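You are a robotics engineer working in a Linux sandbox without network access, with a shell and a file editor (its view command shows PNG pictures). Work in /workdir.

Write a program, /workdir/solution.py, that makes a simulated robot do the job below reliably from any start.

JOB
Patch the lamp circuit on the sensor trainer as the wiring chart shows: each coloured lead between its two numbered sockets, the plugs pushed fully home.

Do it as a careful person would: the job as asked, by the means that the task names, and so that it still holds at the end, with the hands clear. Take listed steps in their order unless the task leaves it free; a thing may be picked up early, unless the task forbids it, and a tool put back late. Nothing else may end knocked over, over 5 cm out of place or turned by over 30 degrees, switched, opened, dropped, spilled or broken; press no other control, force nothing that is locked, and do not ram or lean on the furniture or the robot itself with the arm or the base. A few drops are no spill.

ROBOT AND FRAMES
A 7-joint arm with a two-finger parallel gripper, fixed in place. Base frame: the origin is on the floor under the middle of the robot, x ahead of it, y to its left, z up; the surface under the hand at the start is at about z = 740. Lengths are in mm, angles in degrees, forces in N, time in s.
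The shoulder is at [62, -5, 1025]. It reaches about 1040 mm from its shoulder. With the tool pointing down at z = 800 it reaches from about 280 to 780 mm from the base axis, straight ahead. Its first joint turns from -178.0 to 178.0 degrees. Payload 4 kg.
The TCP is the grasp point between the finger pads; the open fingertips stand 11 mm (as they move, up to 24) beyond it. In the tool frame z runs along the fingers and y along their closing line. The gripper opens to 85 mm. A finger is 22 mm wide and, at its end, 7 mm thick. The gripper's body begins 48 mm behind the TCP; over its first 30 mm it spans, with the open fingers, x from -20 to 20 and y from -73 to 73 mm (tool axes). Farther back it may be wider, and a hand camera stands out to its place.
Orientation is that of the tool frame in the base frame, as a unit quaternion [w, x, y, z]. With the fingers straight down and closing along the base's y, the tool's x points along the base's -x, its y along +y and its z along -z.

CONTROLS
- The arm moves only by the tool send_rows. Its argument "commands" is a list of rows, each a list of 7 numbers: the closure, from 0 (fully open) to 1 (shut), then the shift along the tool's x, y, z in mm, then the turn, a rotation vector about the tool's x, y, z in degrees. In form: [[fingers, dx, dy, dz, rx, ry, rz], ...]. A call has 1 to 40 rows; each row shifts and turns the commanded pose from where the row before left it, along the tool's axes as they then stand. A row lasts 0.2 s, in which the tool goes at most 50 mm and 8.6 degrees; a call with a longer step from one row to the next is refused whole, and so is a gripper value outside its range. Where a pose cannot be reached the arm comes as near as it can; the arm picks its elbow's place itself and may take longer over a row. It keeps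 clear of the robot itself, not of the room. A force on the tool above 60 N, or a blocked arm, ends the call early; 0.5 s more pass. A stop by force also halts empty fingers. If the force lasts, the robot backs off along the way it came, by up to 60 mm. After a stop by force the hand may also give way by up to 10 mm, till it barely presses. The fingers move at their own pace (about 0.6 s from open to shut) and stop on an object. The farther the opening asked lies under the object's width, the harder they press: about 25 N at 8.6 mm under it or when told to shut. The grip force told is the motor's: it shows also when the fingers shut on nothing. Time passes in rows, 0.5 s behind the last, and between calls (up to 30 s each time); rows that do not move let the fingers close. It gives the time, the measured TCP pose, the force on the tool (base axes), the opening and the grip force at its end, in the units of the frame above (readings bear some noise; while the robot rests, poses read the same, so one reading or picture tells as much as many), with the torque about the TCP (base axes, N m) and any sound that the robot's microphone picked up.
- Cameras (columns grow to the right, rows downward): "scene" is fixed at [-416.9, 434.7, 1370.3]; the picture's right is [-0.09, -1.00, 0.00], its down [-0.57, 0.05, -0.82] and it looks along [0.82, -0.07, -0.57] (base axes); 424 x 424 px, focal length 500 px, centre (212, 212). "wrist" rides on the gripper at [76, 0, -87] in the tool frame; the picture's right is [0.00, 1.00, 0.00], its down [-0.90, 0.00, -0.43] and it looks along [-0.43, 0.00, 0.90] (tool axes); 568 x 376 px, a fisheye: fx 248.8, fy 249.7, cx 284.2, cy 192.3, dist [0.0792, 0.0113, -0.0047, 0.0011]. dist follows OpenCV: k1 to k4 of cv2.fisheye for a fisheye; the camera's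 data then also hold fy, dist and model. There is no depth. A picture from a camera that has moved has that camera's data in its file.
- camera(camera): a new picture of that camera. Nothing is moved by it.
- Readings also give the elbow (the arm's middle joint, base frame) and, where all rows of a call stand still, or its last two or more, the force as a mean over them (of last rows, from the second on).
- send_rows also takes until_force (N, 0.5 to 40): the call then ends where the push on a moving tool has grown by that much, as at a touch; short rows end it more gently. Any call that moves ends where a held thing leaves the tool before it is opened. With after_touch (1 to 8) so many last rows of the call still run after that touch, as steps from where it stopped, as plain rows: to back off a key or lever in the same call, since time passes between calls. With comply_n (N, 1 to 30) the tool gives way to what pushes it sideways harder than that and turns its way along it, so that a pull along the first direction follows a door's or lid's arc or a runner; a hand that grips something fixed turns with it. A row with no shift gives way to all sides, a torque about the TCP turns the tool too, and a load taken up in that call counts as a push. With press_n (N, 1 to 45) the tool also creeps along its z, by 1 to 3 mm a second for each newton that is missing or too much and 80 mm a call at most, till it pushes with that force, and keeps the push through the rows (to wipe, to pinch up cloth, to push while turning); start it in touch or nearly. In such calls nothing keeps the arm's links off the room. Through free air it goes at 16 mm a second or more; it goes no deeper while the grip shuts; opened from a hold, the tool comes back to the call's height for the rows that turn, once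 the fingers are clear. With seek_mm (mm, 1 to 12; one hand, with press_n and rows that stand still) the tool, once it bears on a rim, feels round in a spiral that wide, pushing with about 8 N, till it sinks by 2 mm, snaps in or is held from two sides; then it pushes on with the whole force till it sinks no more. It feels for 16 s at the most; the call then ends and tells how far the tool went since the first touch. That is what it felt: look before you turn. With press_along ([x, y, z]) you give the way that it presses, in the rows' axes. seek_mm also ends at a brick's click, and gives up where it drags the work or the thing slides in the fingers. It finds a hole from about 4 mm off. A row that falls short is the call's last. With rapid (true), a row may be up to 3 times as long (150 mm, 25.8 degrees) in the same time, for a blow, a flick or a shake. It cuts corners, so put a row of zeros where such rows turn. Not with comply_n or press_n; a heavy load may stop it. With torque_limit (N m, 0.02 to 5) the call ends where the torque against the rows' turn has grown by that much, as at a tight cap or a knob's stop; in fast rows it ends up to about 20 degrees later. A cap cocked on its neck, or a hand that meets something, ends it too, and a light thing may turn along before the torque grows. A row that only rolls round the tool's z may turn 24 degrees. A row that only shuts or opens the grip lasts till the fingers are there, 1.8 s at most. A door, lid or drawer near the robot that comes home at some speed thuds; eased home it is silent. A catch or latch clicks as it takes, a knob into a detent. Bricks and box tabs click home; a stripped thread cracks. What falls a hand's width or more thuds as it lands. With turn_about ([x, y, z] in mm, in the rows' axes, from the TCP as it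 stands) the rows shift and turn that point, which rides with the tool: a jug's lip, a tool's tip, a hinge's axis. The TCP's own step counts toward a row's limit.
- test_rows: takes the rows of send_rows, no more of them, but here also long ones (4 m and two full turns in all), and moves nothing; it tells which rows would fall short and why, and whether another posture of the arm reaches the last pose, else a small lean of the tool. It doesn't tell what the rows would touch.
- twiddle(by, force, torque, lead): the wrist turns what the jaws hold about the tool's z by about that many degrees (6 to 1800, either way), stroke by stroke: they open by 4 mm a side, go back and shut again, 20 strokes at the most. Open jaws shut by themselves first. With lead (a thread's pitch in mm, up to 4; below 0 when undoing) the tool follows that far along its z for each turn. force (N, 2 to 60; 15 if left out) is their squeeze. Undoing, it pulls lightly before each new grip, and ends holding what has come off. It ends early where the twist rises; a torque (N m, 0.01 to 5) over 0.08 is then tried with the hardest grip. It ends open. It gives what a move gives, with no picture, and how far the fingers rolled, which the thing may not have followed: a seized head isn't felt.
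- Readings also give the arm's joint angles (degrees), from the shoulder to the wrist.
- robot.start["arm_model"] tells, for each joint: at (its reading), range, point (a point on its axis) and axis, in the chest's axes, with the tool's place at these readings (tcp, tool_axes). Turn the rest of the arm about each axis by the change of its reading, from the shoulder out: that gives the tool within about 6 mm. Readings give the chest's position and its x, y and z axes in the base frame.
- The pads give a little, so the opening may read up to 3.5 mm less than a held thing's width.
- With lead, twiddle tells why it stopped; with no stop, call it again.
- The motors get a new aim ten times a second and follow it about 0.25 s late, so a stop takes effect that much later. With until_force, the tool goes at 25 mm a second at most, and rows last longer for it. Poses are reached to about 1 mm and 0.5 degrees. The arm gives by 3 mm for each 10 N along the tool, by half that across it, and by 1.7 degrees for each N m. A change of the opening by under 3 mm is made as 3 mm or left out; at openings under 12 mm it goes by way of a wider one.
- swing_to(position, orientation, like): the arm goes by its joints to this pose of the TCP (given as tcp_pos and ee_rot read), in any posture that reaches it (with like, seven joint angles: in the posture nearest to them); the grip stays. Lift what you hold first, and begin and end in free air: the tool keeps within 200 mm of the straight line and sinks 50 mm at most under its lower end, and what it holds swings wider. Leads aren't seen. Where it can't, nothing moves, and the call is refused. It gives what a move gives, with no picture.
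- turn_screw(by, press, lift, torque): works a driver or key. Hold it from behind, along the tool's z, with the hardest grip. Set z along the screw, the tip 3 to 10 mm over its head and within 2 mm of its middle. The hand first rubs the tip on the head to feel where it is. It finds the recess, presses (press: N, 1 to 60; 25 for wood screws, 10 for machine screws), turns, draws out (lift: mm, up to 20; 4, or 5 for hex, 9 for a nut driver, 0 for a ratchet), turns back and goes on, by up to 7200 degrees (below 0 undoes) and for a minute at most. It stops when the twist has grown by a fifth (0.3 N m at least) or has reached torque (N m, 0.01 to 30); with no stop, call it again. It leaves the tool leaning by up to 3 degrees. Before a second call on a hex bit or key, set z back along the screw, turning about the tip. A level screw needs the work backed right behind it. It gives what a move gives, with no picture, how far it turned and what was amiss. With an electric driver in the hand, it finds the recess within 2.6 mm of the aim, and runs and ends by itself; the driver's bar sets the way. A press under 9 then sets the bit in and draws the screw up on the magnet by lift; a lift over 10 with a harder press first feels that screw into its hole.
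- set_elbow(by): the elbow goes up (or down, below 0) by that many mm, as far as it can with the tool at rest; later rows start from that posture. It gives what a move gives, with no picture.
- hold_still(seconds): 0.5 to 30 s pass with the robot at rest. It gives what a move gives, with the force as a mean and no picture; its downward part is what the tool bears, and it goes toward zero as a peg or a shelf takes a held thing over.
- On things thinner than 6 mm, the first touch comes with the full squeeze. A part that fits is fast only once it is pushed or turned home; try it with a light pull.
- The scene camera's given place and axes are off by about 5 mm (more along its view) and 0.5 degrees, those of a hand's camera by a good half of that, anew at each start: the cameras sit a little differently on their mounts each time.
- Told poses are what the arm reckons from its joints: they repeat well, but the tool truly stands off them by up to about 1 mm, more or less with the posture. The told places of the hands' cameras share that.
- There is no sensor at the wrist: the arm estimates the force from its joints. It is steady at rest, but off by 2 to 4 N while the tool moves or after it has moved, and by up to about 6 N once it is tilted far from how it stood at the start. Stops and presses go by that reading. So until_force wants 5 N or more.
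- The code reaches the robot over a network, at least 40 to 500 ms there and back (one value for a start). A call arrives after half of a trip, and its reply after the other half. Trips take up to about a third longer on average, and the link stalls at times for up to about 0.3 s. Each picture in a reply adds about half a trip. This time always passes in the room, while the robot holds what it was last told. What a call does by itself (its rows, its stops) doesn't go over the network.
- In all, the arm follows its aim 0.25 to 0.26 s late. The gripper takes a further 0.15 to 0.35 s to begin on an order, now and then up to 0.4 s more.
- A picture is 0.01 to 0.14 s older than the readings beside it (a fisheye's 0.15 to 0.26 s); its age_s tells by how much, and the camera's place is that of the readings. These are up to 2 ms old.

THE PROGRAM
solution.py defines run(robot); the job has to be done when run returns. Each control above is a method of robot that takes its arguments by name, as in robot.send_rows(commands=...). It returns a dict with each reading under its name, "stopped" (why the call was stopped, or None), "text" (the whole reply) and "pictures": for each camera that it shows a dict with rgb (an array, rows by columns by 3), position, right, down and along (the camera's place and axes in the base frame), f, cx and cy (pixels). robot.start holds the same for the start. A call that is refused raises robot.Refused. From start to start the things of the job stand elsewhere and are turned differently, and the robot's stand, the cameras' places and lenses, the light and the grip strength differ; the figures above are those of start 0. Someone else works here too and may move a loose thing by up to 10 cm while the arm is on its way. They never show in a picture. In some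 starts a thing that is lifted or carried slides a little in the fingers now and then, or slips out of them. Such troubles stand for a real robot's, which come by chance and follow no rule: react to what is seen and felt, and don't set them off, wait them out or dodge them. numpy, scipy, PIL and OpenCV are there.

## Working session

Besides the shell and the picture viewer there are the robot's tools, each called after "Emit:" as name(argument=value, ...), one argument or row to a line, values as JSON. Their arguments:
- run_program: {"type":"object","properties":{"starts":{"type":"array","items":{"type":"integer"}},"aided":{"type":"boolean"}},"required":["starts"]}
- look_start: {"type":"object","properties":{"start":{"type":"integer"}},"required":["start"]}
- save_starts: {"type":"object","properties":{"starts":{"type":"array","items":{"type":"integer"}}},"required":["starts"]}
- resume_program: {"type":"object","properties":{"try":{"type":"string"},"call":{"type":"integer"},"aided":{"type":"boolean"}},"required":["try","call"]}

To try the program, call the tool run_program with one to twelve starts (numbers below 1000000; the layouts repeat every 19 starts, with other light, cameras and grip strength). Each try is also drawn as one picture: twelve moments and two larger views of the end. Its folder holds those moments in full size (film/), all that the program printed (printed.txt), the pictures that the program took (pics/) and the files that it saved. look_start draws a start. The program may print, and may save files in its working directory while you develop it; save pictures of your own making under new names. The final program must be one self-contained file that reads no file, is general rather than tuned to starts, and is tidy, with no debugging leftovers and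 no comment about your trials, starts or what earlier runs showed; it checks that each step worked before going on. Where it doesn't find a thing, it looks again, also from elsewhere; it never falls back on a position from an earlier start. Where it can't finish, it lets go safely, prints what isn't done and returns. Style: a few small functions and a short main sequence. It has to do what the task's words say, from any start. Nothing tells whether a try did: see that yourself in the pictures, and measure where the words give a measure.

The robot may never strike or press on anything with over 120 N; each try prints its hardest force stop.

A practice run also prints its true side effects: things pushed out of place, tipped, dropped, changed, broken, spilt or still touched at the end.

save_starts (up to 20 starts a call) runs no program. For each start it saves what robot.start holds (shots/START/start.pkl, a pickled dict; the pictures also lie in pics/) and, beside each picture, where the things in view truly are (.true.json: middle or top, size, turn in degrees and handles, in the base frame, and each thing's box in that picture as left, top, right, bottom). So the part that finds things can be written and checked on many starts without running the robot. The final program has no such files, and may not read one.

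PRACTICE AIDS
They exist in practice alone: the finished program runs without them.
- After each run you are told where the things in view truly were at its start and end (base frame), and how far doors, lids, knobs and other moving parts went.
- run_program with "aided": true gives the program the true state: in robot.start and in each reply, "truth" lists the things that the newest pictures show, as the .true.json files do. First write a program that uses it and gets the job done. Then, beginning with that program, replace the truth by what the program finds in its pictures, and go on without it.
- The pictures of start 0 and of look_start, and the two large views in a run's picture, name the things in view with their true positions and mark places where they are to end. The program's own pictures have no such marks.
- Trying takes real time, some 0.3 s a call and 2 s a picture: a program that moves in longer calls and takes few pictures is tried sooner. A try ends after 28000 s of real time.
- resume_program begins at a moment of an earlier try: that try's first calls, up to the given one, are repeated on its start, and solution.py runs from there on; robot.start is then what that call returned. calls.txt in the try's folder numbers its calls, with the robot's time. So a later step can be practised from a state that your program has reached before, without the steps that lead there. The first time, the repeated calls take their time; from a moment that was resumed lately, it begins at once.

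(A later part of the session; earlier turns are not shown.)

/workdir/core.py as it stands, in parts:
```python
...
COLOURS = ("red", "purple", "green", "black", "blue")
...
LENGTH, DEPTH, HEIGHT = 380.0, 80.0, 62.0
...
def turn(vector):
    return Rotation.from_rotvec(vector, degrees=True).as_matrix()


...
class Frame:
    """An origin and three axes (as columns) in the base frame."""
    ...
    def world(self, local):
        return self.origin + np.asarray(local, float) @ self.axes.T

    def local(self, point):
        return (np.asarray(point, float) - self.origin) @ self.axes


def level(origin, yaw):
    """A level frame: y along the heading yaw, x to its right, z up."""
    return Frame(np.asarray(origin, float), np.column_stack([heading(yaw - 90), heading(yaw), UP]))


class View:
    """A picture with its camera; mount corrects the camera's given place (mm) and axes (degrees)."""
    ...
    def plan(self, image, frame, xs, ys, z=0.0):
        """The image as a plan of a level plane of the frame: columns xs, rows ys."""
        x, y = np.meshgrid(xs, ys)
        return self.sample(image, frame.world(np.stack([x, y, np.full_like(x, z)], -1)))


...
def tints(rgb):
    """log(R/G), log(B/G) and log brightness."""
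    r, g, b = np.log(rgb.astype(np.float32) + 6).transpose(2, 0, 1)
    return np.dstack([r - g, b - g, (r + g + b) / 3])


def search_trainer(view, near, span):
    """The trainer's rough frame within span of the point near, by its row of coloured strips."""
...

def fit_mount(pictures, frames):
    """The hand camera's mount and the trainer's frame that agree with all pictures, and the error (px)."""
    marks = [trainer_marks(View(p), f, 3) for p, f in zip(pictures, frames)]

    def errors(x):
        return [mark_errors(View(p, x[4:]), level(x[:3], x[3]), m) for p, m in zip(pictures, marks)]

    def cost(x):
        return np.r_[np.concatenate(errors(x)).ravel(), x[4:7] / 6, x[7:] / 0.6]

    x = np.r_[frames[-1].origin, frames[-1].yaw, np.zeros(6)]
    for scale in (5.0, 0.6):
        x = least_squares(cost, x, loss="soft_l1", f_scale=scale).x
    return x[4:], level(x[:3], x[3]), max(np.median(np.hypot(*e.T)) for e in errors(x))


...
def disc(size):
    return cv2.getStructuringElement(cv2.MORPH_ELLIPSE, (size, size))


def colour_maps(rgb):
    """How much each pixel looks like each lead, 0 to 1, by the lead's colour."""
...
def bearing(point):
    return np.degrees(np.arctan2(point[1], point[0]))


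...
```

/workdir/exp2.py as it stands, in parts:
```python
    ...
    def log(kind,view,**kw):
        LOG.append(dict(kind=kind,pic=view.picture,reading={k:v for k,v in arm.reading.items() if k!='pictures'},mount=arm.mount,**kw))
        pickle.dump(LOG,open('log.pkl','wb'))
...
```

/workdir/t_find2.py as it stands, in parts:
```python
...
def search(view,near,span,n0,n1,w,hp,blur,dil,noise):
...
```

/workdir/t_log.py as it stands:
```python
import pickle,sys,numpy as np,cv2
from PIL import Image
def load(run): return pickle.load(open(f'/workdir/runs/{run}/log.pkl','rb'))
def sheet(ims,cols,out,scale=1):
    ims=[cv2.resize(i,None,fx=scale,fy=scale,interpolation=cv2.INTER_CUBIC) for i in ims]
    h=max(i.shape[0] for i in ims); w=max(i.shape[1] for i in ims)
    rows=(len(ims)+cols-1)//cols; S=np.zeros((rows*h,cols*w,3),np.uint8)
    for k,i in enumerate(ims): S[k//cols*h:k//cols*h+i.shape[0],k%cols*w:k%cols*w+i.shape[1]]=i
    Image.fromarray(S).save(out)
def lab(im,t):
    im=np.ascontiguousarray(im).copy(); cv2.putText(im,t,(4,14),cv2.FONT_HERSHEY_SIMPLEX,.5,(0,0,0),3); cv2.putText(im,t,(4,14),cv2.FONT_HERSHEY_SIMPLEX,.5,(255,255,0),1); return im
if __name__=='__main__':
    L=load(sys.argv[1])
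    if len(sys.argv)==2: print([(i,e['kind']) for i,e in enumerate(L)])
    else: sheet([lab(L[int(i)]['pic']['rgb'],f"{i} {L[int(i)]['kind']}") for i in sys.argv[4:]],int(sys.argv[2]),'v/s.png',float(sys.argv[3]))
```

View /workdir/v/s1.png

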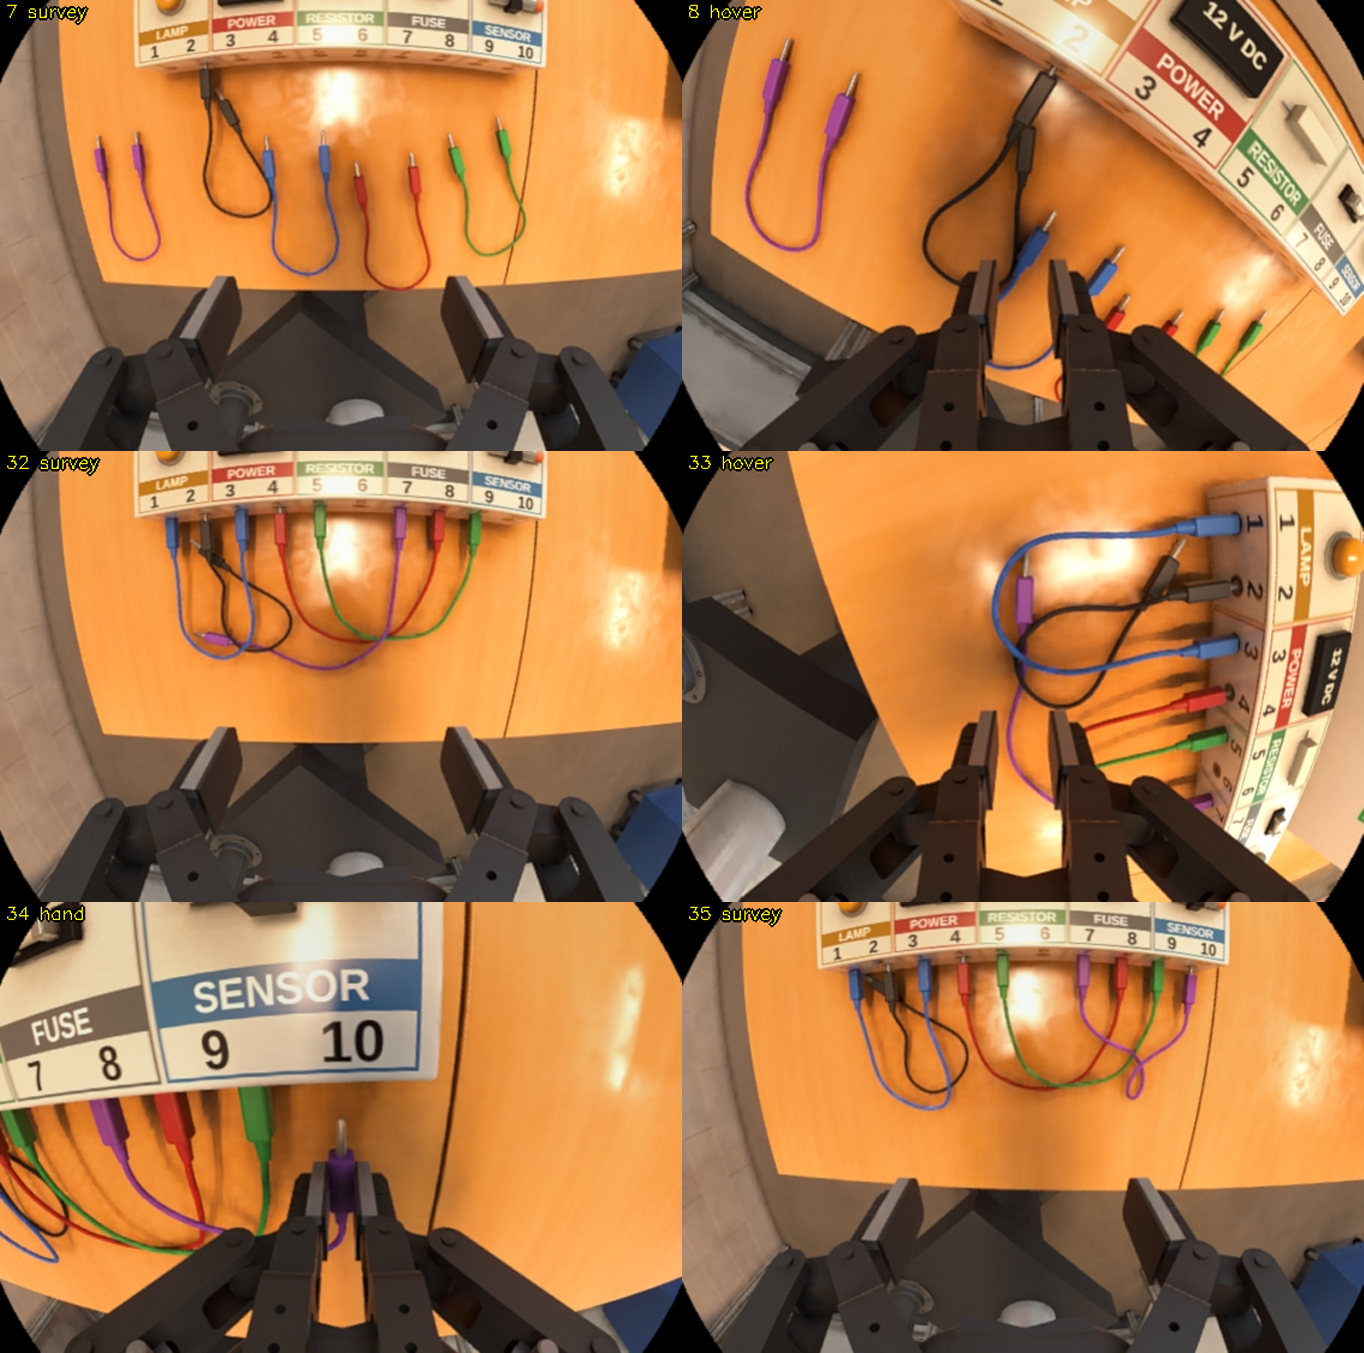

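View /workdir/v/s.png

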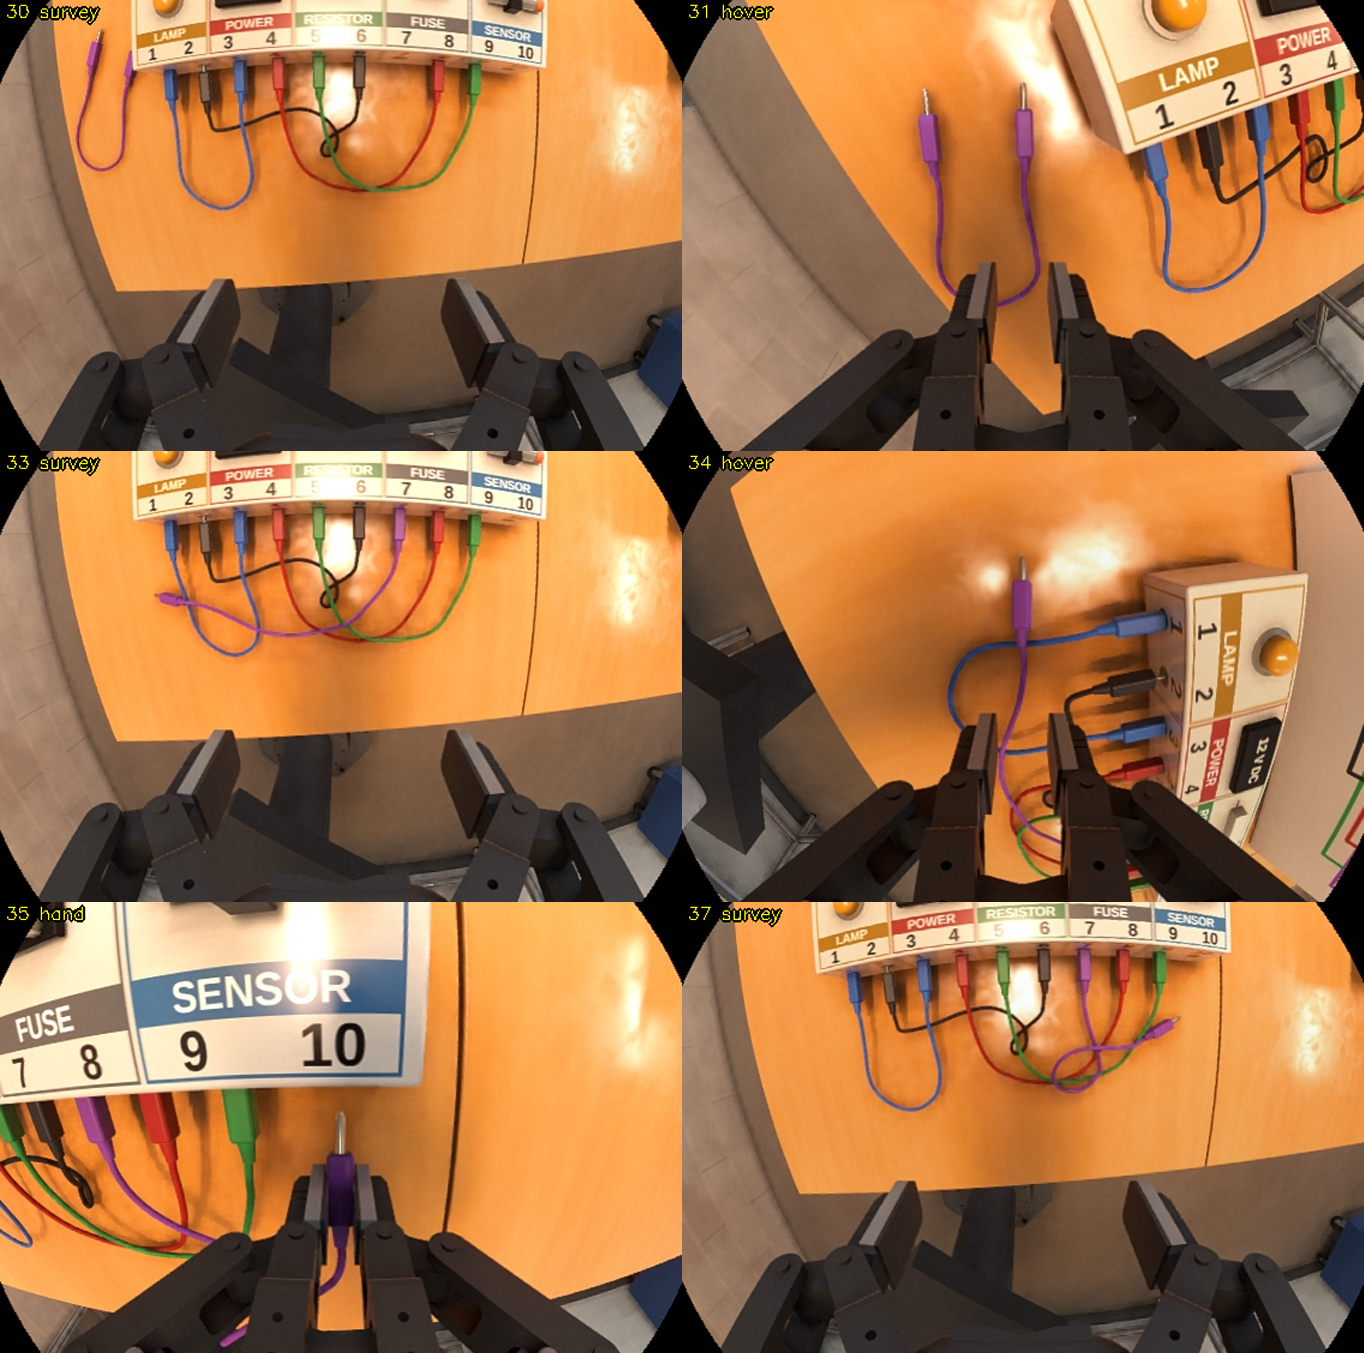

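```bash
cd /workdir && cat > t_a.py <<'EOF'
from t_log import *
ims=[]
for r in ('004_start9','004_start2','004_start5'):
    L=load(r); ims+= [lab(L[0]['pic']['rgb'],r),lab(L[1]['pic']['rgb'],r)]
sheet(ims,2,'v/s1.png',1.2)
ims=[]
for r in ('004_start9','004_start2'):
    L=load(r)
    for i,e in enumerate(L):
        if e['kind']=='hand': ims.append(lab(cv2.resize(e['pic']['rgb'][165:300,262:308],None,fx=3,fy=3,interpolation=cv2.INTER_CUBIC),f"{i} z{e['mid'][2]:.0f} l{e['lean']}"))
sheet(ims,10,'v/s.png')
print({k:v for k,v in L[5]['reading'].items()})
EOF
python3 t_a.py; ls shots/0; python3 -c "
import json;d=json.load(open('shots/0/pics/000_scene.true.json'));print(d if isinstance(d,dict) else d[:4])" | cut -c1-1200
```

```text
{'stopped': None, 'text': "time: 39.1\ntcp_pos: [451.6, 406.5, 794.7]\nee_rot: [0.0, 0.939, 0.344, 0.001]\ncontact_force: [0.5, -0.4, -0.1]\nmean force: [0.48, -0.45, -0.26]\nmoment: [-0.09, -0.05, 0.13]\nfinger_gap: 10.8\ngripper_force: 35.7\njoint angles: [49.7, 49.1, 6.7, 79.6, -6.3, 51.6, -1.2]\nelbow: [270.0, 239.0, 1300.1]\njoints allow a turn about the tool's z of: [210.0, -220.0]\nchest position: [0.0, -0.0, 1024.9]\nchest axes: [[1.0, 0.0, 0.0], [0.0, 1.0, 0.0], [0.0, 0.0, 1.0]]", 'time': 39.1, 'tcp_pos': [451.6, 406.5, 794.7], 'ee_rot': [0.0, 0.939, 0.344, 0.001], 'contact_force': [0.5, -0.4, -0.1], 'mean force': [0.48, -0.45, -0.26], 'moment': [-0.09, -0.05, 0.13], 'finger_gap': 10.8, 'gripper_force': 35.7, 'joint angles': [49.7, 49.1, 6.7, 79.6, -6.3, 51.6, -1.2], 'elbow': [270.0, 239.0, 1300.1], "joints allow a turn about the tool's z of": [210.0, -220.0], 'chest position': [0.0, -0.0, 1024.9], 'chest axes': [[1.0, 0.0, 0.0], [0.0, 1.0, 0.0], [0.0, 0.0, 1.0]]}
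pics
start.pkl
{'time_s': 0.0, 'things': [{'name': 'red patch lead', 'centre': [274.0, 185.0, 744.0], 'corners': [[297.0, 252.0, 745.0], [231.0, 173.0, 742.0], [269.0, 135.0, 746.0], [333.0, 214.0, 745.0]], 'top_z': 746.0, 'box': [275, 249, 340, 286]}, {'name': 'red plug', 'centre': [314.0, 272.0, 745.0], 'size': [11.0, 11.0, 56.0], 'yaw': -40.0, 'tilt': 90, 'foot_top_z': [740.0, 751.0], 'box': [250, 251, 276, 264]}, {'name': 'red plug', 'centre': [350.0, 234.0, 745.0], 'size': [11.0, 11.0, 56.0], 'yaw': -39.0, 'tilt': 90, 'foot_top_z': [740.0, 751.0], 'box': [265, 239, 291, 251]}, {'name': 'purple patch lead', 'centre': [89.0, 414.0, 743.0], 'corners': [[89.0, 484.0, 745.0], [48.0, 387.0, 742.0], [100.0, 370.0, 742.0], [144.0, 460.0, 745.0]], 'top_z': 745.0, 'box': [151, 330, 228, 382]}, {'name': 'purple plug', 'centre': [100.0, 508.0, 745.0], 'size': [11.0, 11.0, 56.0], 'yaw': -24.0, 'tilt': 90, 'foot_top_z': [740.0, 751.0], 'box': [118, 349, 151, 362]}, {'name': 'purple plug', 'centre': [154.0, 483.0, 745.0], 'size': [11.0, 11.0, 56.0], 'yaw': -25.0, 'tilt': 90, 'foot_top_z': [740.0, 751.0], 'box': [136, 321, 167, 334]}, {'name': 'green patch lead', 'centre': [332.0, 136.0, 743.0], 'corners': 
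```

View /workdir/v/s1.png

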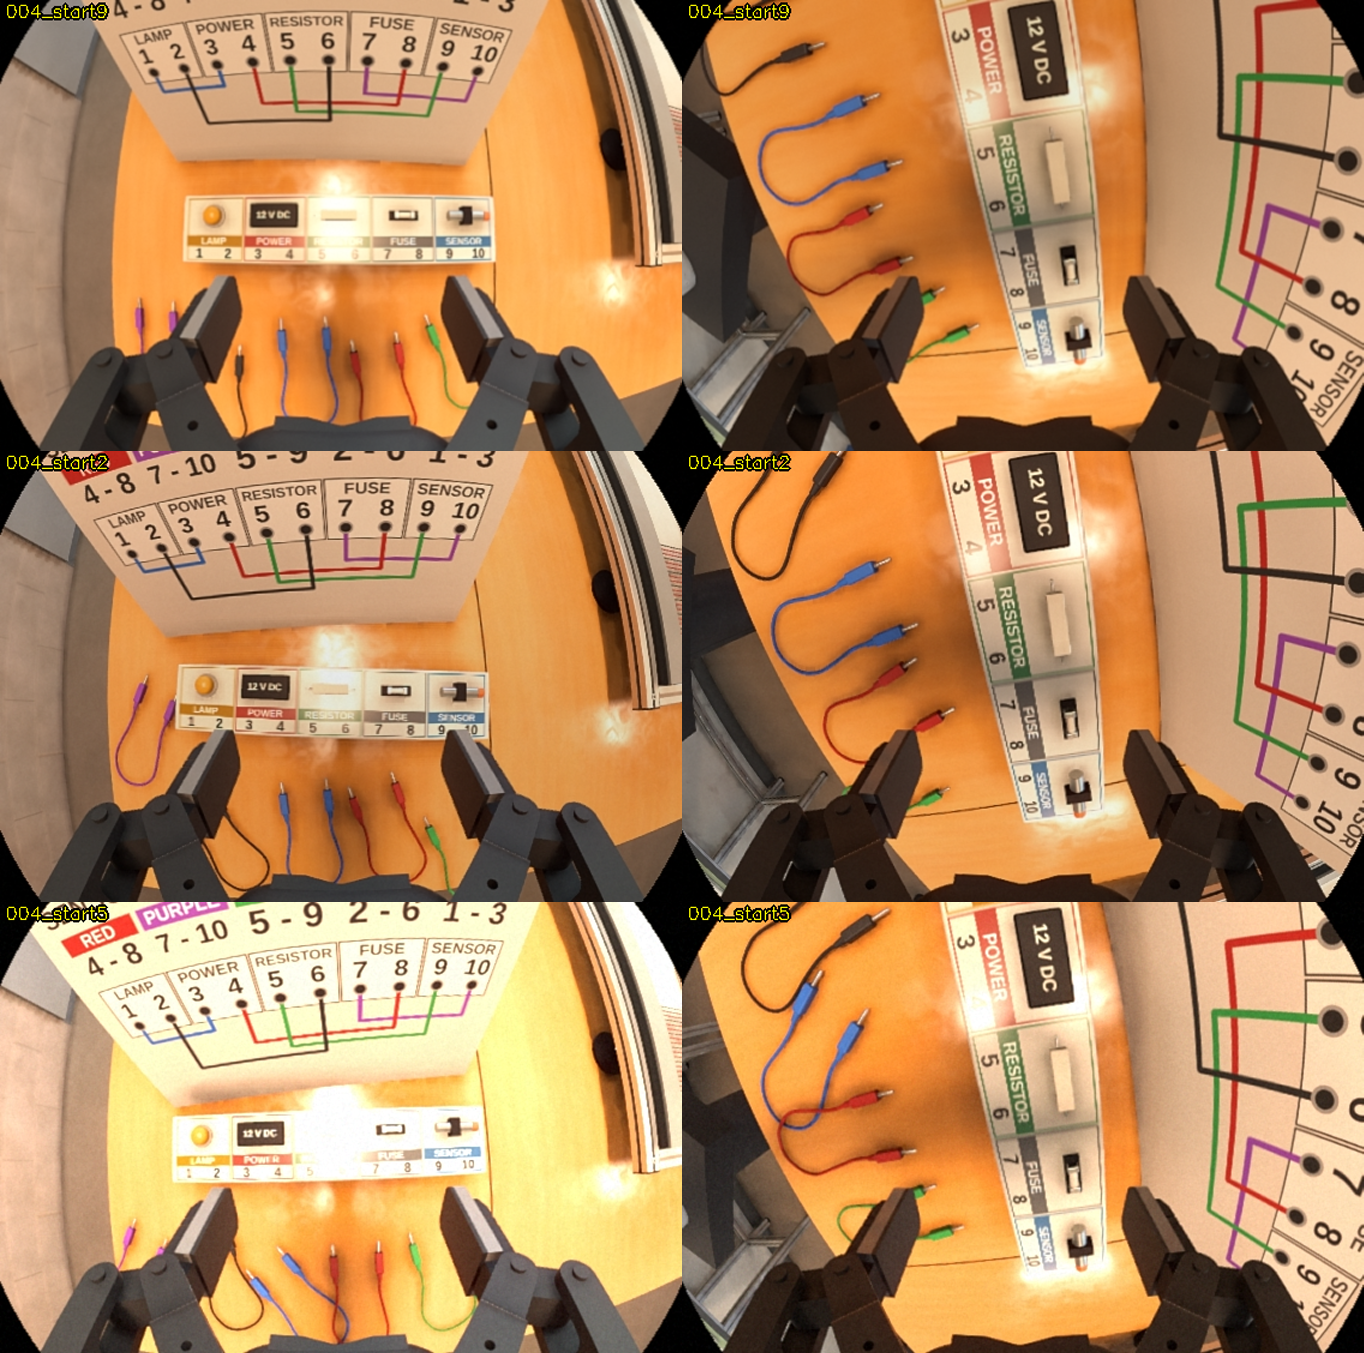

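View /workdir/v/s.png

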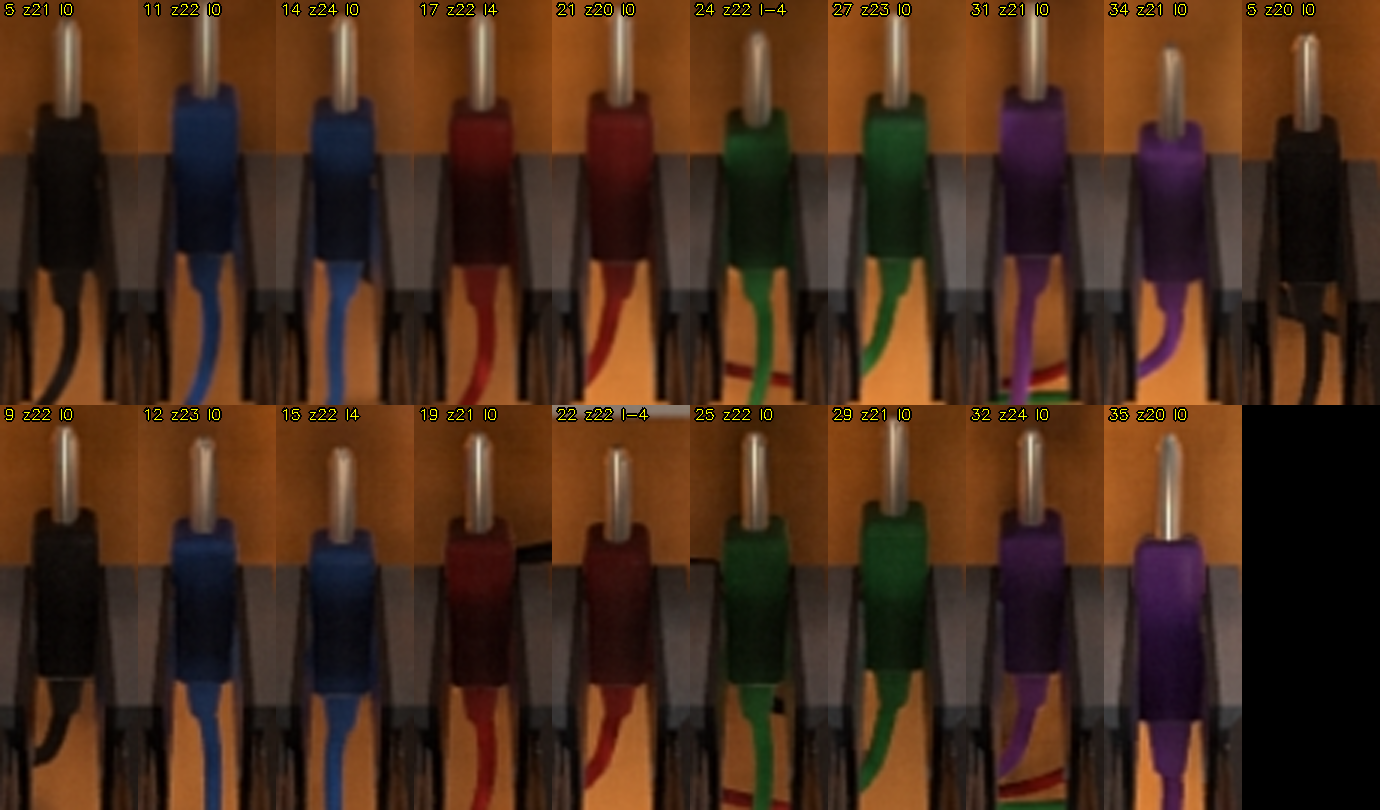

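```bash
cd /workdir && cat > t_b.py <<'EOF'
import json,pickle,numpy as np
from core import *
for s in range(19):
    st=pickle.load(open(f'shots/{s}/start.pkl','rb'))
    T=json.load(open(f'shots/{s}/pics/000_scene.true.json'))['things']
    if s==0: print([t['name'] for t in T]); print([t for t in T if 'trainer' in t['name'] or 'chart' in t['name']]); print(st['arm_model'])
    sc,tr=search_trainer(View(st['pictures']['scene']),np.array([400,400,802.]),450)
    out=''
    for c in ('purple','black','blue','red','green'):
        P=sorted([tr.local(t['centre'])[:2].round().astype(int).tolist() for t in T if t['name']==c+' plug'])
        out+=' %s%s'%(c[:3],str(P).replace(' ','').replace('],[',' ').replace('[[','(').replace(']]',')'))
    print(s,'r%d b%d y%d'%(np.hypot(*tr.origin[:2]),bearing(tr.origin),tr.yaw),out)
EOF
python3 t_b.py
```

```text
['red patch lead', 'red plug', 'red plug', 'purple patch lead', 'purple plug', 'purple plug', 'green patch lead', 'green plug', 'green plug', 'black patch lead', 'black plug', 'black plug', 'blue patch lead', 'blue plug', 'blue plug', 'sensor trainer']
[{'name': 'sensor trainer', 'centre': [378.0, 461.0, 779.0], 'size': [380.0, 80.0, 78.0], 'yaw': -47.0, 'tilt': 0, 'foot_top_z': [740.0, 818.0], 'box': [68, 176, 240, 302]}]
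{'at': [25.31, 24.16, -14.14, 75.98, 5.8, 80.56, 140.75], 'range': [[-175.0, 175.0], [-126.0, 126.0], [-175.0, 175.0], [2.0, 145.0], [-175.0, 175.0], [-117.0, 117.0], [-175.0, 175.0]], 'point': [[60.0, 0.0, -128.4], [62.3, -4.9, 0.0], [142.9, 26.2, 191.9], [216.8, 68.0, 384.5], [372.2, 203.0, 351.0], [453.0, 269.2, 333.6], [452.9, 269.3, 166.1]], 'axis': [[0.0, 0.0, 1.0], [-0.4276, 0.904, 0.0], [-0.37, -0.175, -0.9124], [-0.6161, 0.7813, 0.1], [-0.7643, -0.6236, 0.1641], [-0.6322, 0.7748, 0.0003], [0.0002, -0.0002, 1.0]], 'slides': [False, False, False, False, False, False, False], 'tcp': [452.8, 269.4, 24.1], 'tool_axes': [[-1.0, 0.0007, 0.0002], [0.0007, 1.0, 0.0002], [-0.0002, 0.0002, -1.0]]}
0 r563 b50 y42  pur(-223,-143 -168,-119) bla(-43,-164 15,-176) blu(17,-78 75,-63) red(96,-142 148,-140) gre(202,-126 261,-141)
1 r705 b52 y42  pur(-240,-67 -182,-81) bla(-120,-75 -61,-86) blu(5,-57 64,-58) red(111,-116 169,-100) gre(200,-60 260,-57)
2 r688 b29 y42  pur(-298,36 -243,13) bla(-223,-149 -173,-116) blu(-78,-110 -18,-103) red(18,-114 75,-94) gre(125,-159 179,-133)
3 r710 b49 y42  pur(-230,-93 -170,-104) bla(-129,-90 -69,-82) blu(-28,-77 30,-80) red(85,-124 136,-135) gre(206,-110 266,-114)
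4 r674 b51 y42  pur(-213,-100 -157,-79) bla(-25,-176 35,-165) blu(-45,-85 15,-77) red(126,-129 182,-120) gre(226,-85 284,-82)
5 r683 b47 y42  pur(-319,-95 -264,-122) bla(-210,-106 -154,-85) blu(-113,-154 -69,-117) red(-9,-119 51,-115) gre(100,-106 157,-90)
6 r607 b44 y51  pur(-229,-70 -170,-78) bla(-98,-133 -40,-146) blu(21,-85 80,-97) red(115,-136 176,-131) gre(219,-94 278,-102)
7 r601 b32 y51  pur(-271,-41 -214,-55) bla(-155,-57 -97,-70) blu(-62,-57 -2,-64) red(37,-94 97,-87) gre(143,-143 194,-160)
8 r734 b49 y39  pur(-215,-164 -155,-163) bla(-104,-133 -44,-129) blu(20,-164 75,-138) red(109,-62 170,-62) gre(220,-161 279,-173)
9 r557 b43 y45  pur(-299,-77 -239,-78) bla(-200,-130 -140,-135) blu(-79,-95 -18,-91) red(19,-124 79,-113) gre(124,-90 181,-68)
10 r727 b32 y42  pur(-292,-104 -233,-98) bla(-198,-142 -139,-129) blu(-89,-119 -29,-111) red(19,-97 70,-64) gre(132,-129 189,-147)
11 r614 b50 y51  pur(-240,-56 -181,-67) bla(-138,-72 -79,-71) blu(-40,-79 21,-79) red(78,-93 138,-101) gre(179,-141 236,-124)
12 r701 b47 y36  pur(-222,-200 -162,-189) bla(-174,-100 -115,-95) blu(-19,-105 40,-101) red(81,-102 138,-95) gre(177,-56 238,-49)
13 r709 b36 y45  pur(-271,-6 -213,6) bla(-220,-89 -162,-86) blu(-101,-79 -42,-91) red(38,-119 90,-87) gre(139,-168 195,-144)
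14 r734 b47 y45  pur(-250,-82 -195,-104) bla(-139,-102 -87,-91) blu(-42,-51 17,-53) red(1,-145 58,-128) gre(104,-68 164,-65)
15 r641 b52 y39  pur(-198,-140 -142,-121) bla(-91,-97 -32,-87) blu(10,-72 70,-73) red(113,-56 170,-39) gre(236,-7 295,-14)
16 r723 b40 y45  pur(-251,-177 -202,-165) bla(-145,-132 -86,-131) blu(-26,-116 25,-87) red(72,-138 131,-132) gre(193,-78 252,-72)
17 r655 b29 y51  pur(-320,32 -264,55) bla(-246,-61 -194,-89) blu(-89,-85 -33,-109) red(16,-105 70,-132) gre(112,-121 170,-134)
18 r665 b44 y42  pur(-304,10 -253,-20) bla(-208,-115 -148,-118) blu(-106,-67 -47,-56) red(35,-122 94,-115) gre(140,-51 199,-41)
```

```bash
cd /workdir && cat > t_c.py <<'EOF'
from t_log import *
from core import *
ims=[]
for r in ('004_start9','004_start2','004_start5'):
    L=load(r); o,y=L[3]['tr']; tr=level(o,y)
    for i in (0,2):
        v=View(L[i]['pic'],L[3]['mount'])
        board=Frame(tr.world([0,120,-62]),tr.axes@turn([70,0,0]))
        im=v.plan(v.rgb,board,np.arange(-330,330.),np.arange(380,0,-1.))
        ims.append(lab(im,r))
sheet(ims,2,'v/s.png')
EOF
python3 t_c.py
```

```text
(no output)
```

View /workdir/v/s.png

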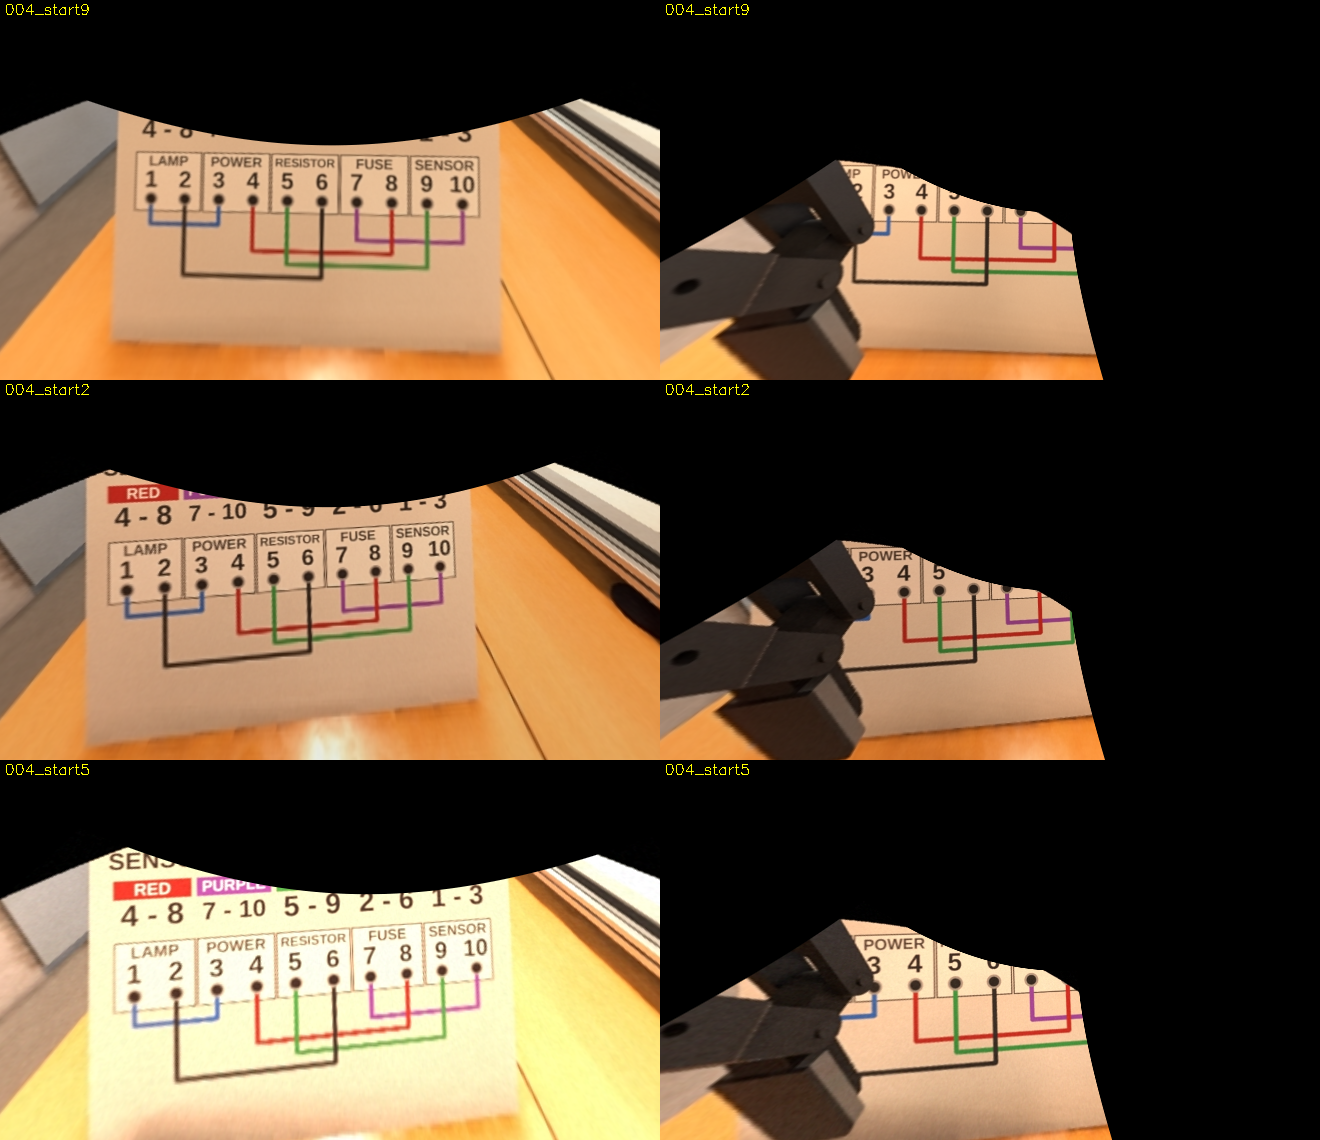

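```bash
cd /workdir && cat > part_chart.py <<'EOF'


# ------------------------------------------------------------------ the chart

def dot_row(rgb):
    """The ten evenly spaced dark dots of the chart's diagram, left to right, in a flat view of it."""
    light = rgb.max(2).astype(np.float32)
    ink = cv2.GaussianBlur(1 - light / (cv2.morphologyEx(light, cv2.MORPH_CLOSE, disc(25)) + 1), (0, 0), 2.5)
    spots = np.argwhere((ink > 0.3) & (ink == cv2.dilate(ink, disc(15))) & (light > 0))[:, ::-1]
    part, skew = np.meshgrid(np.linspace(0, 1, 10), np.linspace(-0.24, 0.24, 25))
    part += skew * part * (1 - part)
    best = 0.3, None
    for first, last in permutations(spots, 2):
        across, down = last - first
        if 220 < across < 460 and abs(down) < 0.5 * across:
            rows = np.float32(first + part[..., None] * (last - first))
            scores = cv2.remap(ink, rows, None, cv2.INTER_LINEAR).min(1)
            if scores.max() > best[0]:
                best = scores.max(), rows[scores.argmax()]
    return best[1]


def stem_colour(rgb, dot):
    """The name of the colour of the line that runs down from a dot."""
    patch = cv2.getRectSubPix(rgb, (21, 7), (float(dot[0]), float(dot[1]) + 12))
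    across = tints(np.median(patch, axis=0)[None])[0]
    tint = across[5:-5][across[5:-5, 2].argmin()] - across[across[:, 2].argmax()]
    tint = tint[:2] / max(-tint[2], 0.05)
    return min(INK_TINTS, key=lambda colour: np.linalg.norm(tint - INK_TINTS[colour]))


def read_chart(view, trainer):
    """The two sockets of each colour and the frame of the chart's foot; None if it cannot be read."""
    board = Frame(trainer.world([0, 120, -HEIGHT]), trainer.axes @ turn([90 - CHART_LEAN, 0, 0]))
    xs, ys = np.arange(-380.0, 380.0), np.arange(380.0, 40.0, -1)
    flat = view.plan(view.rgb, board, xs, ys)
    dots = dot_row(flat)
    names = [] if dots is None else [stem_colour(flat, dot) for dot in dots]
    wiring = {colour: [k for k, name in enumerate(names, 1) if name == colour] for colour in COLOURS}
    if any(len(sockets) != 2 for sockets in wiring.values()):
        return None
    rays = np.array([board.world([xs[0] + x, ys[0] - y, 0]) for x, y in dots[[0, -1]]]) - view.eye
    rays /= np.abs(rays[:, 2:])
    left, right = view.eye + rays * CHART_SPAN / np.linalg.norm(rays[1] - rays[0])
    row = level((left + right) / 2, bearing(right - left) + 90)
    height = row.origin[2] - board.origin[2]
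    return wiring, level(row.world([0, -height * np.tan(np.radians(CHART_LEAN)), -height]), row.yaw)
EOF
cat > t_c.py <<'EOF'
from t_log import *
from core import *
from itertools import permutations
import time
CHART_LEAN,CHART_SPAN=20.,315.
INK_TINTS={"red":(1.3,0),"purple":(1,1),"green":(-1,-.5),"black":(0,0),"blue":(-.8,1)}
exec(open('part_chart.py').read())
def tint_of(rgb,dot):
    patch = cv2.getRectSubPix(rgb, (21, 7), (float(dot[0]), float(dot[1]) + 12))
    across = tints(np.median(patch, axis=0)[None])[0]
    tint = across[5:-5][across[5:-5, 2].argmin()] - across[across[:, 2].argmax()]
    return (tint[:2] / max(-tint[2], 0.05)).round(1).tolist(),round(float(tint[2]),1)
def show(v,tr,name):
    board = Frame(tr.world([0, 120, -HEIGHT]), tr.axes @ turn([70, 0, 0]))
    flat = v.plan(v.rgb, board, np.arange(-380.0, 380.0), np.arange(380.0, 40.0, -1))
    t=time.time(); d=dot_row(flat); r=read_chart(v,tr)
    print(name,round(time.time()-t,2),None if d is None else d[[0,-1]].round().tolist(), None if r is None else (list(r[0].values()),tr.local(r[1].origin).round().tolist(),round(r[1].yaw-tr.yaw)))
    if d is not None and name[0]=='0': print('   ',str([tint_of(flat,x) for x in d.astype(float)]).replace('00000',''))
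for r in ('004_start9','004_start2','004_start5'):
    L=load(r); o,y=L[3]['tr']; tr=level(o,y)
    show(View(L[0]['pic'],L[3]['mount']),tr,r)
for s in range(19):
    st=pickle.load(open(f'shots/{s}/start.pkl','rb')); v=View(st['pictures']['scene'])
    show(v,search_trainer(v,np.array([400,400,802.]),450)[1],'s%d'%s)
EOF
python3 t_c.py | sed -E 's/(\.[0-9])[0-9]+/\1/g'
```

```text
004_start9 0.3 [[201.0, 198.0], [512.0, 204.0]] ([[4, 8], [7, 10], [5, 9], [2, 6], [1, 3]], [-27.0, 123.0, -62.0], -1)
    [([-0.4, 0.6], -0.5), ([0.1, -0.1], -1.1), ([-0.4, 0.6], -0.6), ([0.8, -0.2], -0.9), ([-0.8, -0.6], -0.7), ([0.1, -0.1], -1.4), ([1.0, 1.2], -0.5), ([1.0, -0.2], -0.9), ([-0.8, -0.6], -0.7), ([0.8, 0.8], -0.5)]
004_start2 0.2 [[176.0, 210.0], [490.0, 186.0]] ([[4, 8], [7, 10], [5, 9], [2, 6], [1, 3]], [-36.0, 125.0, -62.0], 4)
    [([-0.4, 0.6], -0.6), ([0.2, -0.2], -1.4), ([-0.5, 0.8], -0.7), ([1.0, -0.2], -1.0), ([-0.8, -0.6], -0.8), ([0.1, -0.1], -1.4), ([0.8, 1.1], -0.6), ([1.0, -0.2], -1.0), ([-0.8, -0.6], -0.7), ([0.8, 1.1], -0.6)]
004_start5 0.2 [[184.0, 237.0], [526.0, 207.0]] None
    [([-0.1, 0.6], -0.5), ([0.3, -0.2], -1.1), ([-0.3, 0.6], -0.5), ([1.2, -0.2], -0.9), ([-0.6, -0.8], -0.7), ([0.3, -0.2], -1.3), ([1.5, 1.2], -0.5), ([1.2, -0.2], -0.9), ([-0.5, -0.8], -0.7), ([1.2, 1.2], -0.4)]
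s0 0.3 [[165.0, 236.0], [494.0, 219.0]] None
s1 0.2 [[154.0, 229.0], [529.0, 191.0]] None
s2 0.3 [[160.0, 212.0], [489.0, 199.0]] None
s3 0.5 [[180.0, 212.0], [486.0, 204.0]] None
s4 0.4 [[167.0, 220.0], [509.0, 222.0]] None
s5 0.5 [[200.0, 228.0], [505.0, 211.0]] None
s6 0.2 [[240.0, 211.0], [565.0, 222.0]] None
s7 0.3 None None
s8 0.5 [[182.0, 226.0], [485.0, 216.0]] None
s9 0.7 [[168.0, 206.0], [505.0, 211.0]] None
s10 0.7 [[202.0, 221.0], [503.0, 208.0]] None
s11 0.2 [[228.0, 197.0], [590.0, 232.0]] None
s12 1.2 [[520.0, 177.0], [759.0, 243.0]] None
s13 0.4 [[197.0, 188.0], [524.0, 185.0]] None
s14 0.4 [[207.0, 210.0], [539.0, 212.0]] None
s15 0.7 [[175.0, 230.0], [472.0, 217.0]] None
s16 0.2 [[234.0, 207.0], [566.0, 203.0]] None
s17 1.0 [[202.0, 207.0], [590.0, 224.0]] None
s18 0.2 [[129.0, 218.0], [483.0, 189.0]] None
```

```bash
cd /workdir && sed -i 's/^INK_TINTS=.*/INK_TINTS={"red":(1,-.2),"purple":(1,1.1),"green":(-.7,-.65),"black":(.15,-.15),"blue":(-.35,.65)}/' t_c.py && python3 t_c.py | sed -E 's/(\.[0-9])[0-9]+/\1/g' | grep -v "None$" | grep -v "^   " 
cat > t_d.py <<'EOF'
from t_log import *
from core import *
import re
def tool_of(r):
    w,x,y,z=r['ee_rot']; return Frame(np.array(r['tcp_pos'],float),Rotation.from_quat([x,y,z,w]).as_matrix())
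def edge(profile, places):
    """Where a profile rises most steeply, and how steeply."""
    slope = np.gradient(cv2.GaussianBlur(profile[None], (0, 0), 4)[0], places)
    return places[slope.argmax()], slope.max()
def held(view,tool,z):
    light=np.log(view.rgb[...,:2].astype(np.float32).sum(2)+10)
    xs,ys=np.arange(11,30,.1),np.arange(-9,9.01,.1)
    m=view.plan(light,tool,xs,ys,z+5)
    front,s=edge(m[(np.abs(ys)>2.8)&(np.abs(ys)<4.3)].mean(0),xs)
    across=view.plan(light,tool,np.arange(front-4,front-1.5,.1),ys,z+2).mean(1)
    (r,sr),(l,sl)=edge(across[120:],ys[120:]),edge(-across[:60],ys[:60])
    return front,s,(l+r)/2,r-l,sl,sr
for r in ('004_start9','004_start2','004_start5'):
    L=load(r); txt=open(f'runs/{r}/printed.txt').read()
    blocks=[b for b in txt.split('\n==')[1:] if '\nhand' in b]
    for e,b in zip([e for e in L if e['kind']=='hand'],blocks):
        v=View(e['pic'],e['mount']); tool=tool_of(e['reading'])
        f,s,y,w,sl,sr=held(v,tool,e['mid'][2])
        of,ex,oy=map(float,re.search(r'front (\S+) exp (\S+) y (\S+)',b).groups())
        used=of if abs(of-ex)<4 else ex
        m=re.search(r'cmd \S+ \[\S+, (\S+), \S+\].*snap',b)
        own=colour_maps(v.rgb)[e['colour']]
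        pin=v.plan(own,tool,np.arange(f+3,f+9,.2),np.arange(-2,2,.2),e['mid'][2]).mean()
        body=v.plan(own,tool,np.arange(f-9,f-2,.2),np.arange(-4,4,.2),e['mid'][2]-5).mean()
        print(r[4:],e['colour'][:3],'lean %2d front %.1f dev %.1f slope %.2f y %.2f (old %.2f) w %.1f %.2f %.2f'%(e['lean'],f,f-ex,s,y,oy,w,sl,sr),'pin %.2f body %.2f'%(pin,body),'home %.1f'%(float(m[1])+f-used) if m else '')
EOF
python3 t_d.py
```

```text
004_start9 0.3 [[201.0, 198.0], [512.0, 204.0]] ([[4, 8], [7, 10], [5, 9], [2, 6], [1, 3]], [-27.0, 123.0, -62.0], -1)
004_start2 0.4 [[176.0, 210.0], [490.0, 186.0]] ([[4, 8], [7, 10], [5, 9], [2, 6], [1, 3]], [-36.0, 125.0, -62.0], 4)
004_start5 0.3 [[184.0, 237.0], [526.0, 207.0]] ([[4, 8], [7, 10], [5, 9], [2, 6], [1, 3]], [-8.0, 103.0, -62.0], 5)
start9 bla lean  0 front 16.0 dev -0.7 slope 0.53 y -0.25 (old -0.34) w 10.1 0.64 0.65 pin 0.00 body 1.00 
start9 blu lean  0 front 18.8 dev -0.2 slope 0.40 y -0.20 (old -0.07) w 10.2 0.47 0.42 pin 0.00 body 1.00 home 14.7
start9 blu lean  0 front 15.8 dev -0.9 slope 0.40 y -0.35 (old -0.44) w 10.1 0.50 0.52 pin 0.00 body 1.00 home 14.8
start9 red lean  4 front 16.6 dev 0.1 slope 0.31 y -0.05 (old -0.01) w 10.5 0.39 0.34 pin 0.00 body 1.00 
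start9 red lean  0 front 18.8 dev -0.1 slope 0.45 y -0.05 (old 0.14) w 10.3 0.47 0.35 pin 0.00 body 1.00 home 15.2
start9 gre lean -4 front 14.3 dev -1.2 slope 0.45 y -0.35 (old -0.21) w 10.1 0.45 0.42 pin 0.00 body 1.00 home 14.5
start9 gre lean  0 front 16.7 dev -0.5 slope 0.50 y -0.20 (old -0.13) w 10.4 0.56 0.41 pin 0.00 body 1.00 home 15.6
start9 pur lean  0 front 19.1 dev -0.1 slope 0.46 y 0.15 (old 0.07) w 10.1 0.36 0.32 pin 0.00 body 1.00 home 15.0
start9 pur lean  0 front 12.2 dev -4.0 slope 0.46 y -0.00 (old 0.11) w 10.6 0.43 0.34 pin 0.00 body 1.00 
start2 bla lean  0 front 17.1 dev -0.0 slope 0.61 y 0.35 (old 0.41) w 10.3 0.73 0.70 pin 0.00 body 1.00 
start2 bla lean  0 front 18.3 dev -0.1 slope 0.64 y 0.70 (old 0.66) w 10.4 0.71 0.70 pin 0.01 body 1.00 home 14.9
start2 blu lean  0 front 16.1 dev -0.5 slope 0.53 y 0.25 (old 0.37) w 10.1 0.56 0.47 pin 0.00 body 1.00 home 15.5
start2 blu lean  4 front 14.6 dev -1.6 slope 0.49 y 0.35 (old 0.43) w 10.3 0.55 0.43 pin 0.00 body 1.00 home 15.2
start2 red lean  0 front 17.6 dev -0.8 slope 0.43 y 0.15 (old 0.62) w 10.1 0.41 0.27 pin 0.00 body 1.00 home 15.3
start2 red lean -4 front 15.7 dev -0.4 slope 0.61 y 0.45 (old 0.46) w 10.5 0.61 0.58 pin 0.00 body 1.00 home 15.2
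start2 gre lean  0 front 17.3 dev -0.1 slope 0.36 y 0.50 (old 0.68) w 10.0 0.44 0.33 pin 0.00 body 1.00 home 15.0
start2 gre lean  0 front 20.6 dev 1.0 slope 0.50 y 0.80 (old 0.92) w 10.4 0.59 0.48 pin 0.00 body 1.00 home 15.8
start2 pur lean  0 front 16.8 dev -1.0 slope 0.51 y 0.30 (old 0.53) w 10.4 0.66 0.48 pin 0.00 body 1.00 home 14.7
start2 pur lean  0 front 13.8 dev -4.2 slope 0.31 y -0.00 (old 0.22) w 11.2 0.36 0.20 pin 0.00 body 1.00 
start5 bla lean  0 front 16.3 dev -0.9 slope 0.35 y 1.15 (old 1.16) w 10.3 0.68 0.66 pin 0.01 body 0.98 home 14.8
start5 bla lean  0 front 28.2 dev 8.3 slope 0.03 y 1.10 (old -0.10) w 9.6 0.03 0.04 pin 0.00 body 0.00 
start5 blu lean  0 front 15.9 dev -0.3 slope 0.19 y 1.20 (old 1.20) w 10.4 0.39 0.37 pin 0.00 body 0.97 
start5 blu lean  4 front 12.4 dev -4.8 slope 0.15 y 0.90 (old 1.11) w 14.2 0.16 0.38 pin 0.47 body 0.87 
start5 red lean  0 front 12.0 dev -7.2 slope 0.11 y -0.25 (old -0.74) w 8.1 0.30 0.64 pin 0.46 body 0.91 
start5 red lean -4 front 14.9 dev -1.3 slope 0.17 y 1.45 (old 1.67) w 10.7 0.51 0.35 pin 0.00 body 0.97 
start5 gre lean  0 front 17.0 dev -0.4 slope 0.34 y 0.70 (old 0.78) w 9.4 0.10 0.24 pin 0.00 body 0.99 
start5 gre lean  0 front 18.9 dev -0.5 slope 0.23 y 1.05 (old 1.34) w 10.3 0.43 0.27 pin 0.00 body 0.97 
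start5 pur lean  0 front 15.4 dev -1.0 slope 0.14 y 1.25 (old 1.49) w 10.7 0.46 0.25 pin 0.02 body 0.99 
start5 pur lean  0 front 17.5 dev 0.8 slope 0.19 y 0.95 (old 1.09) w 10.7 0.40 0.30 pin 0.00 body 1.00 
```

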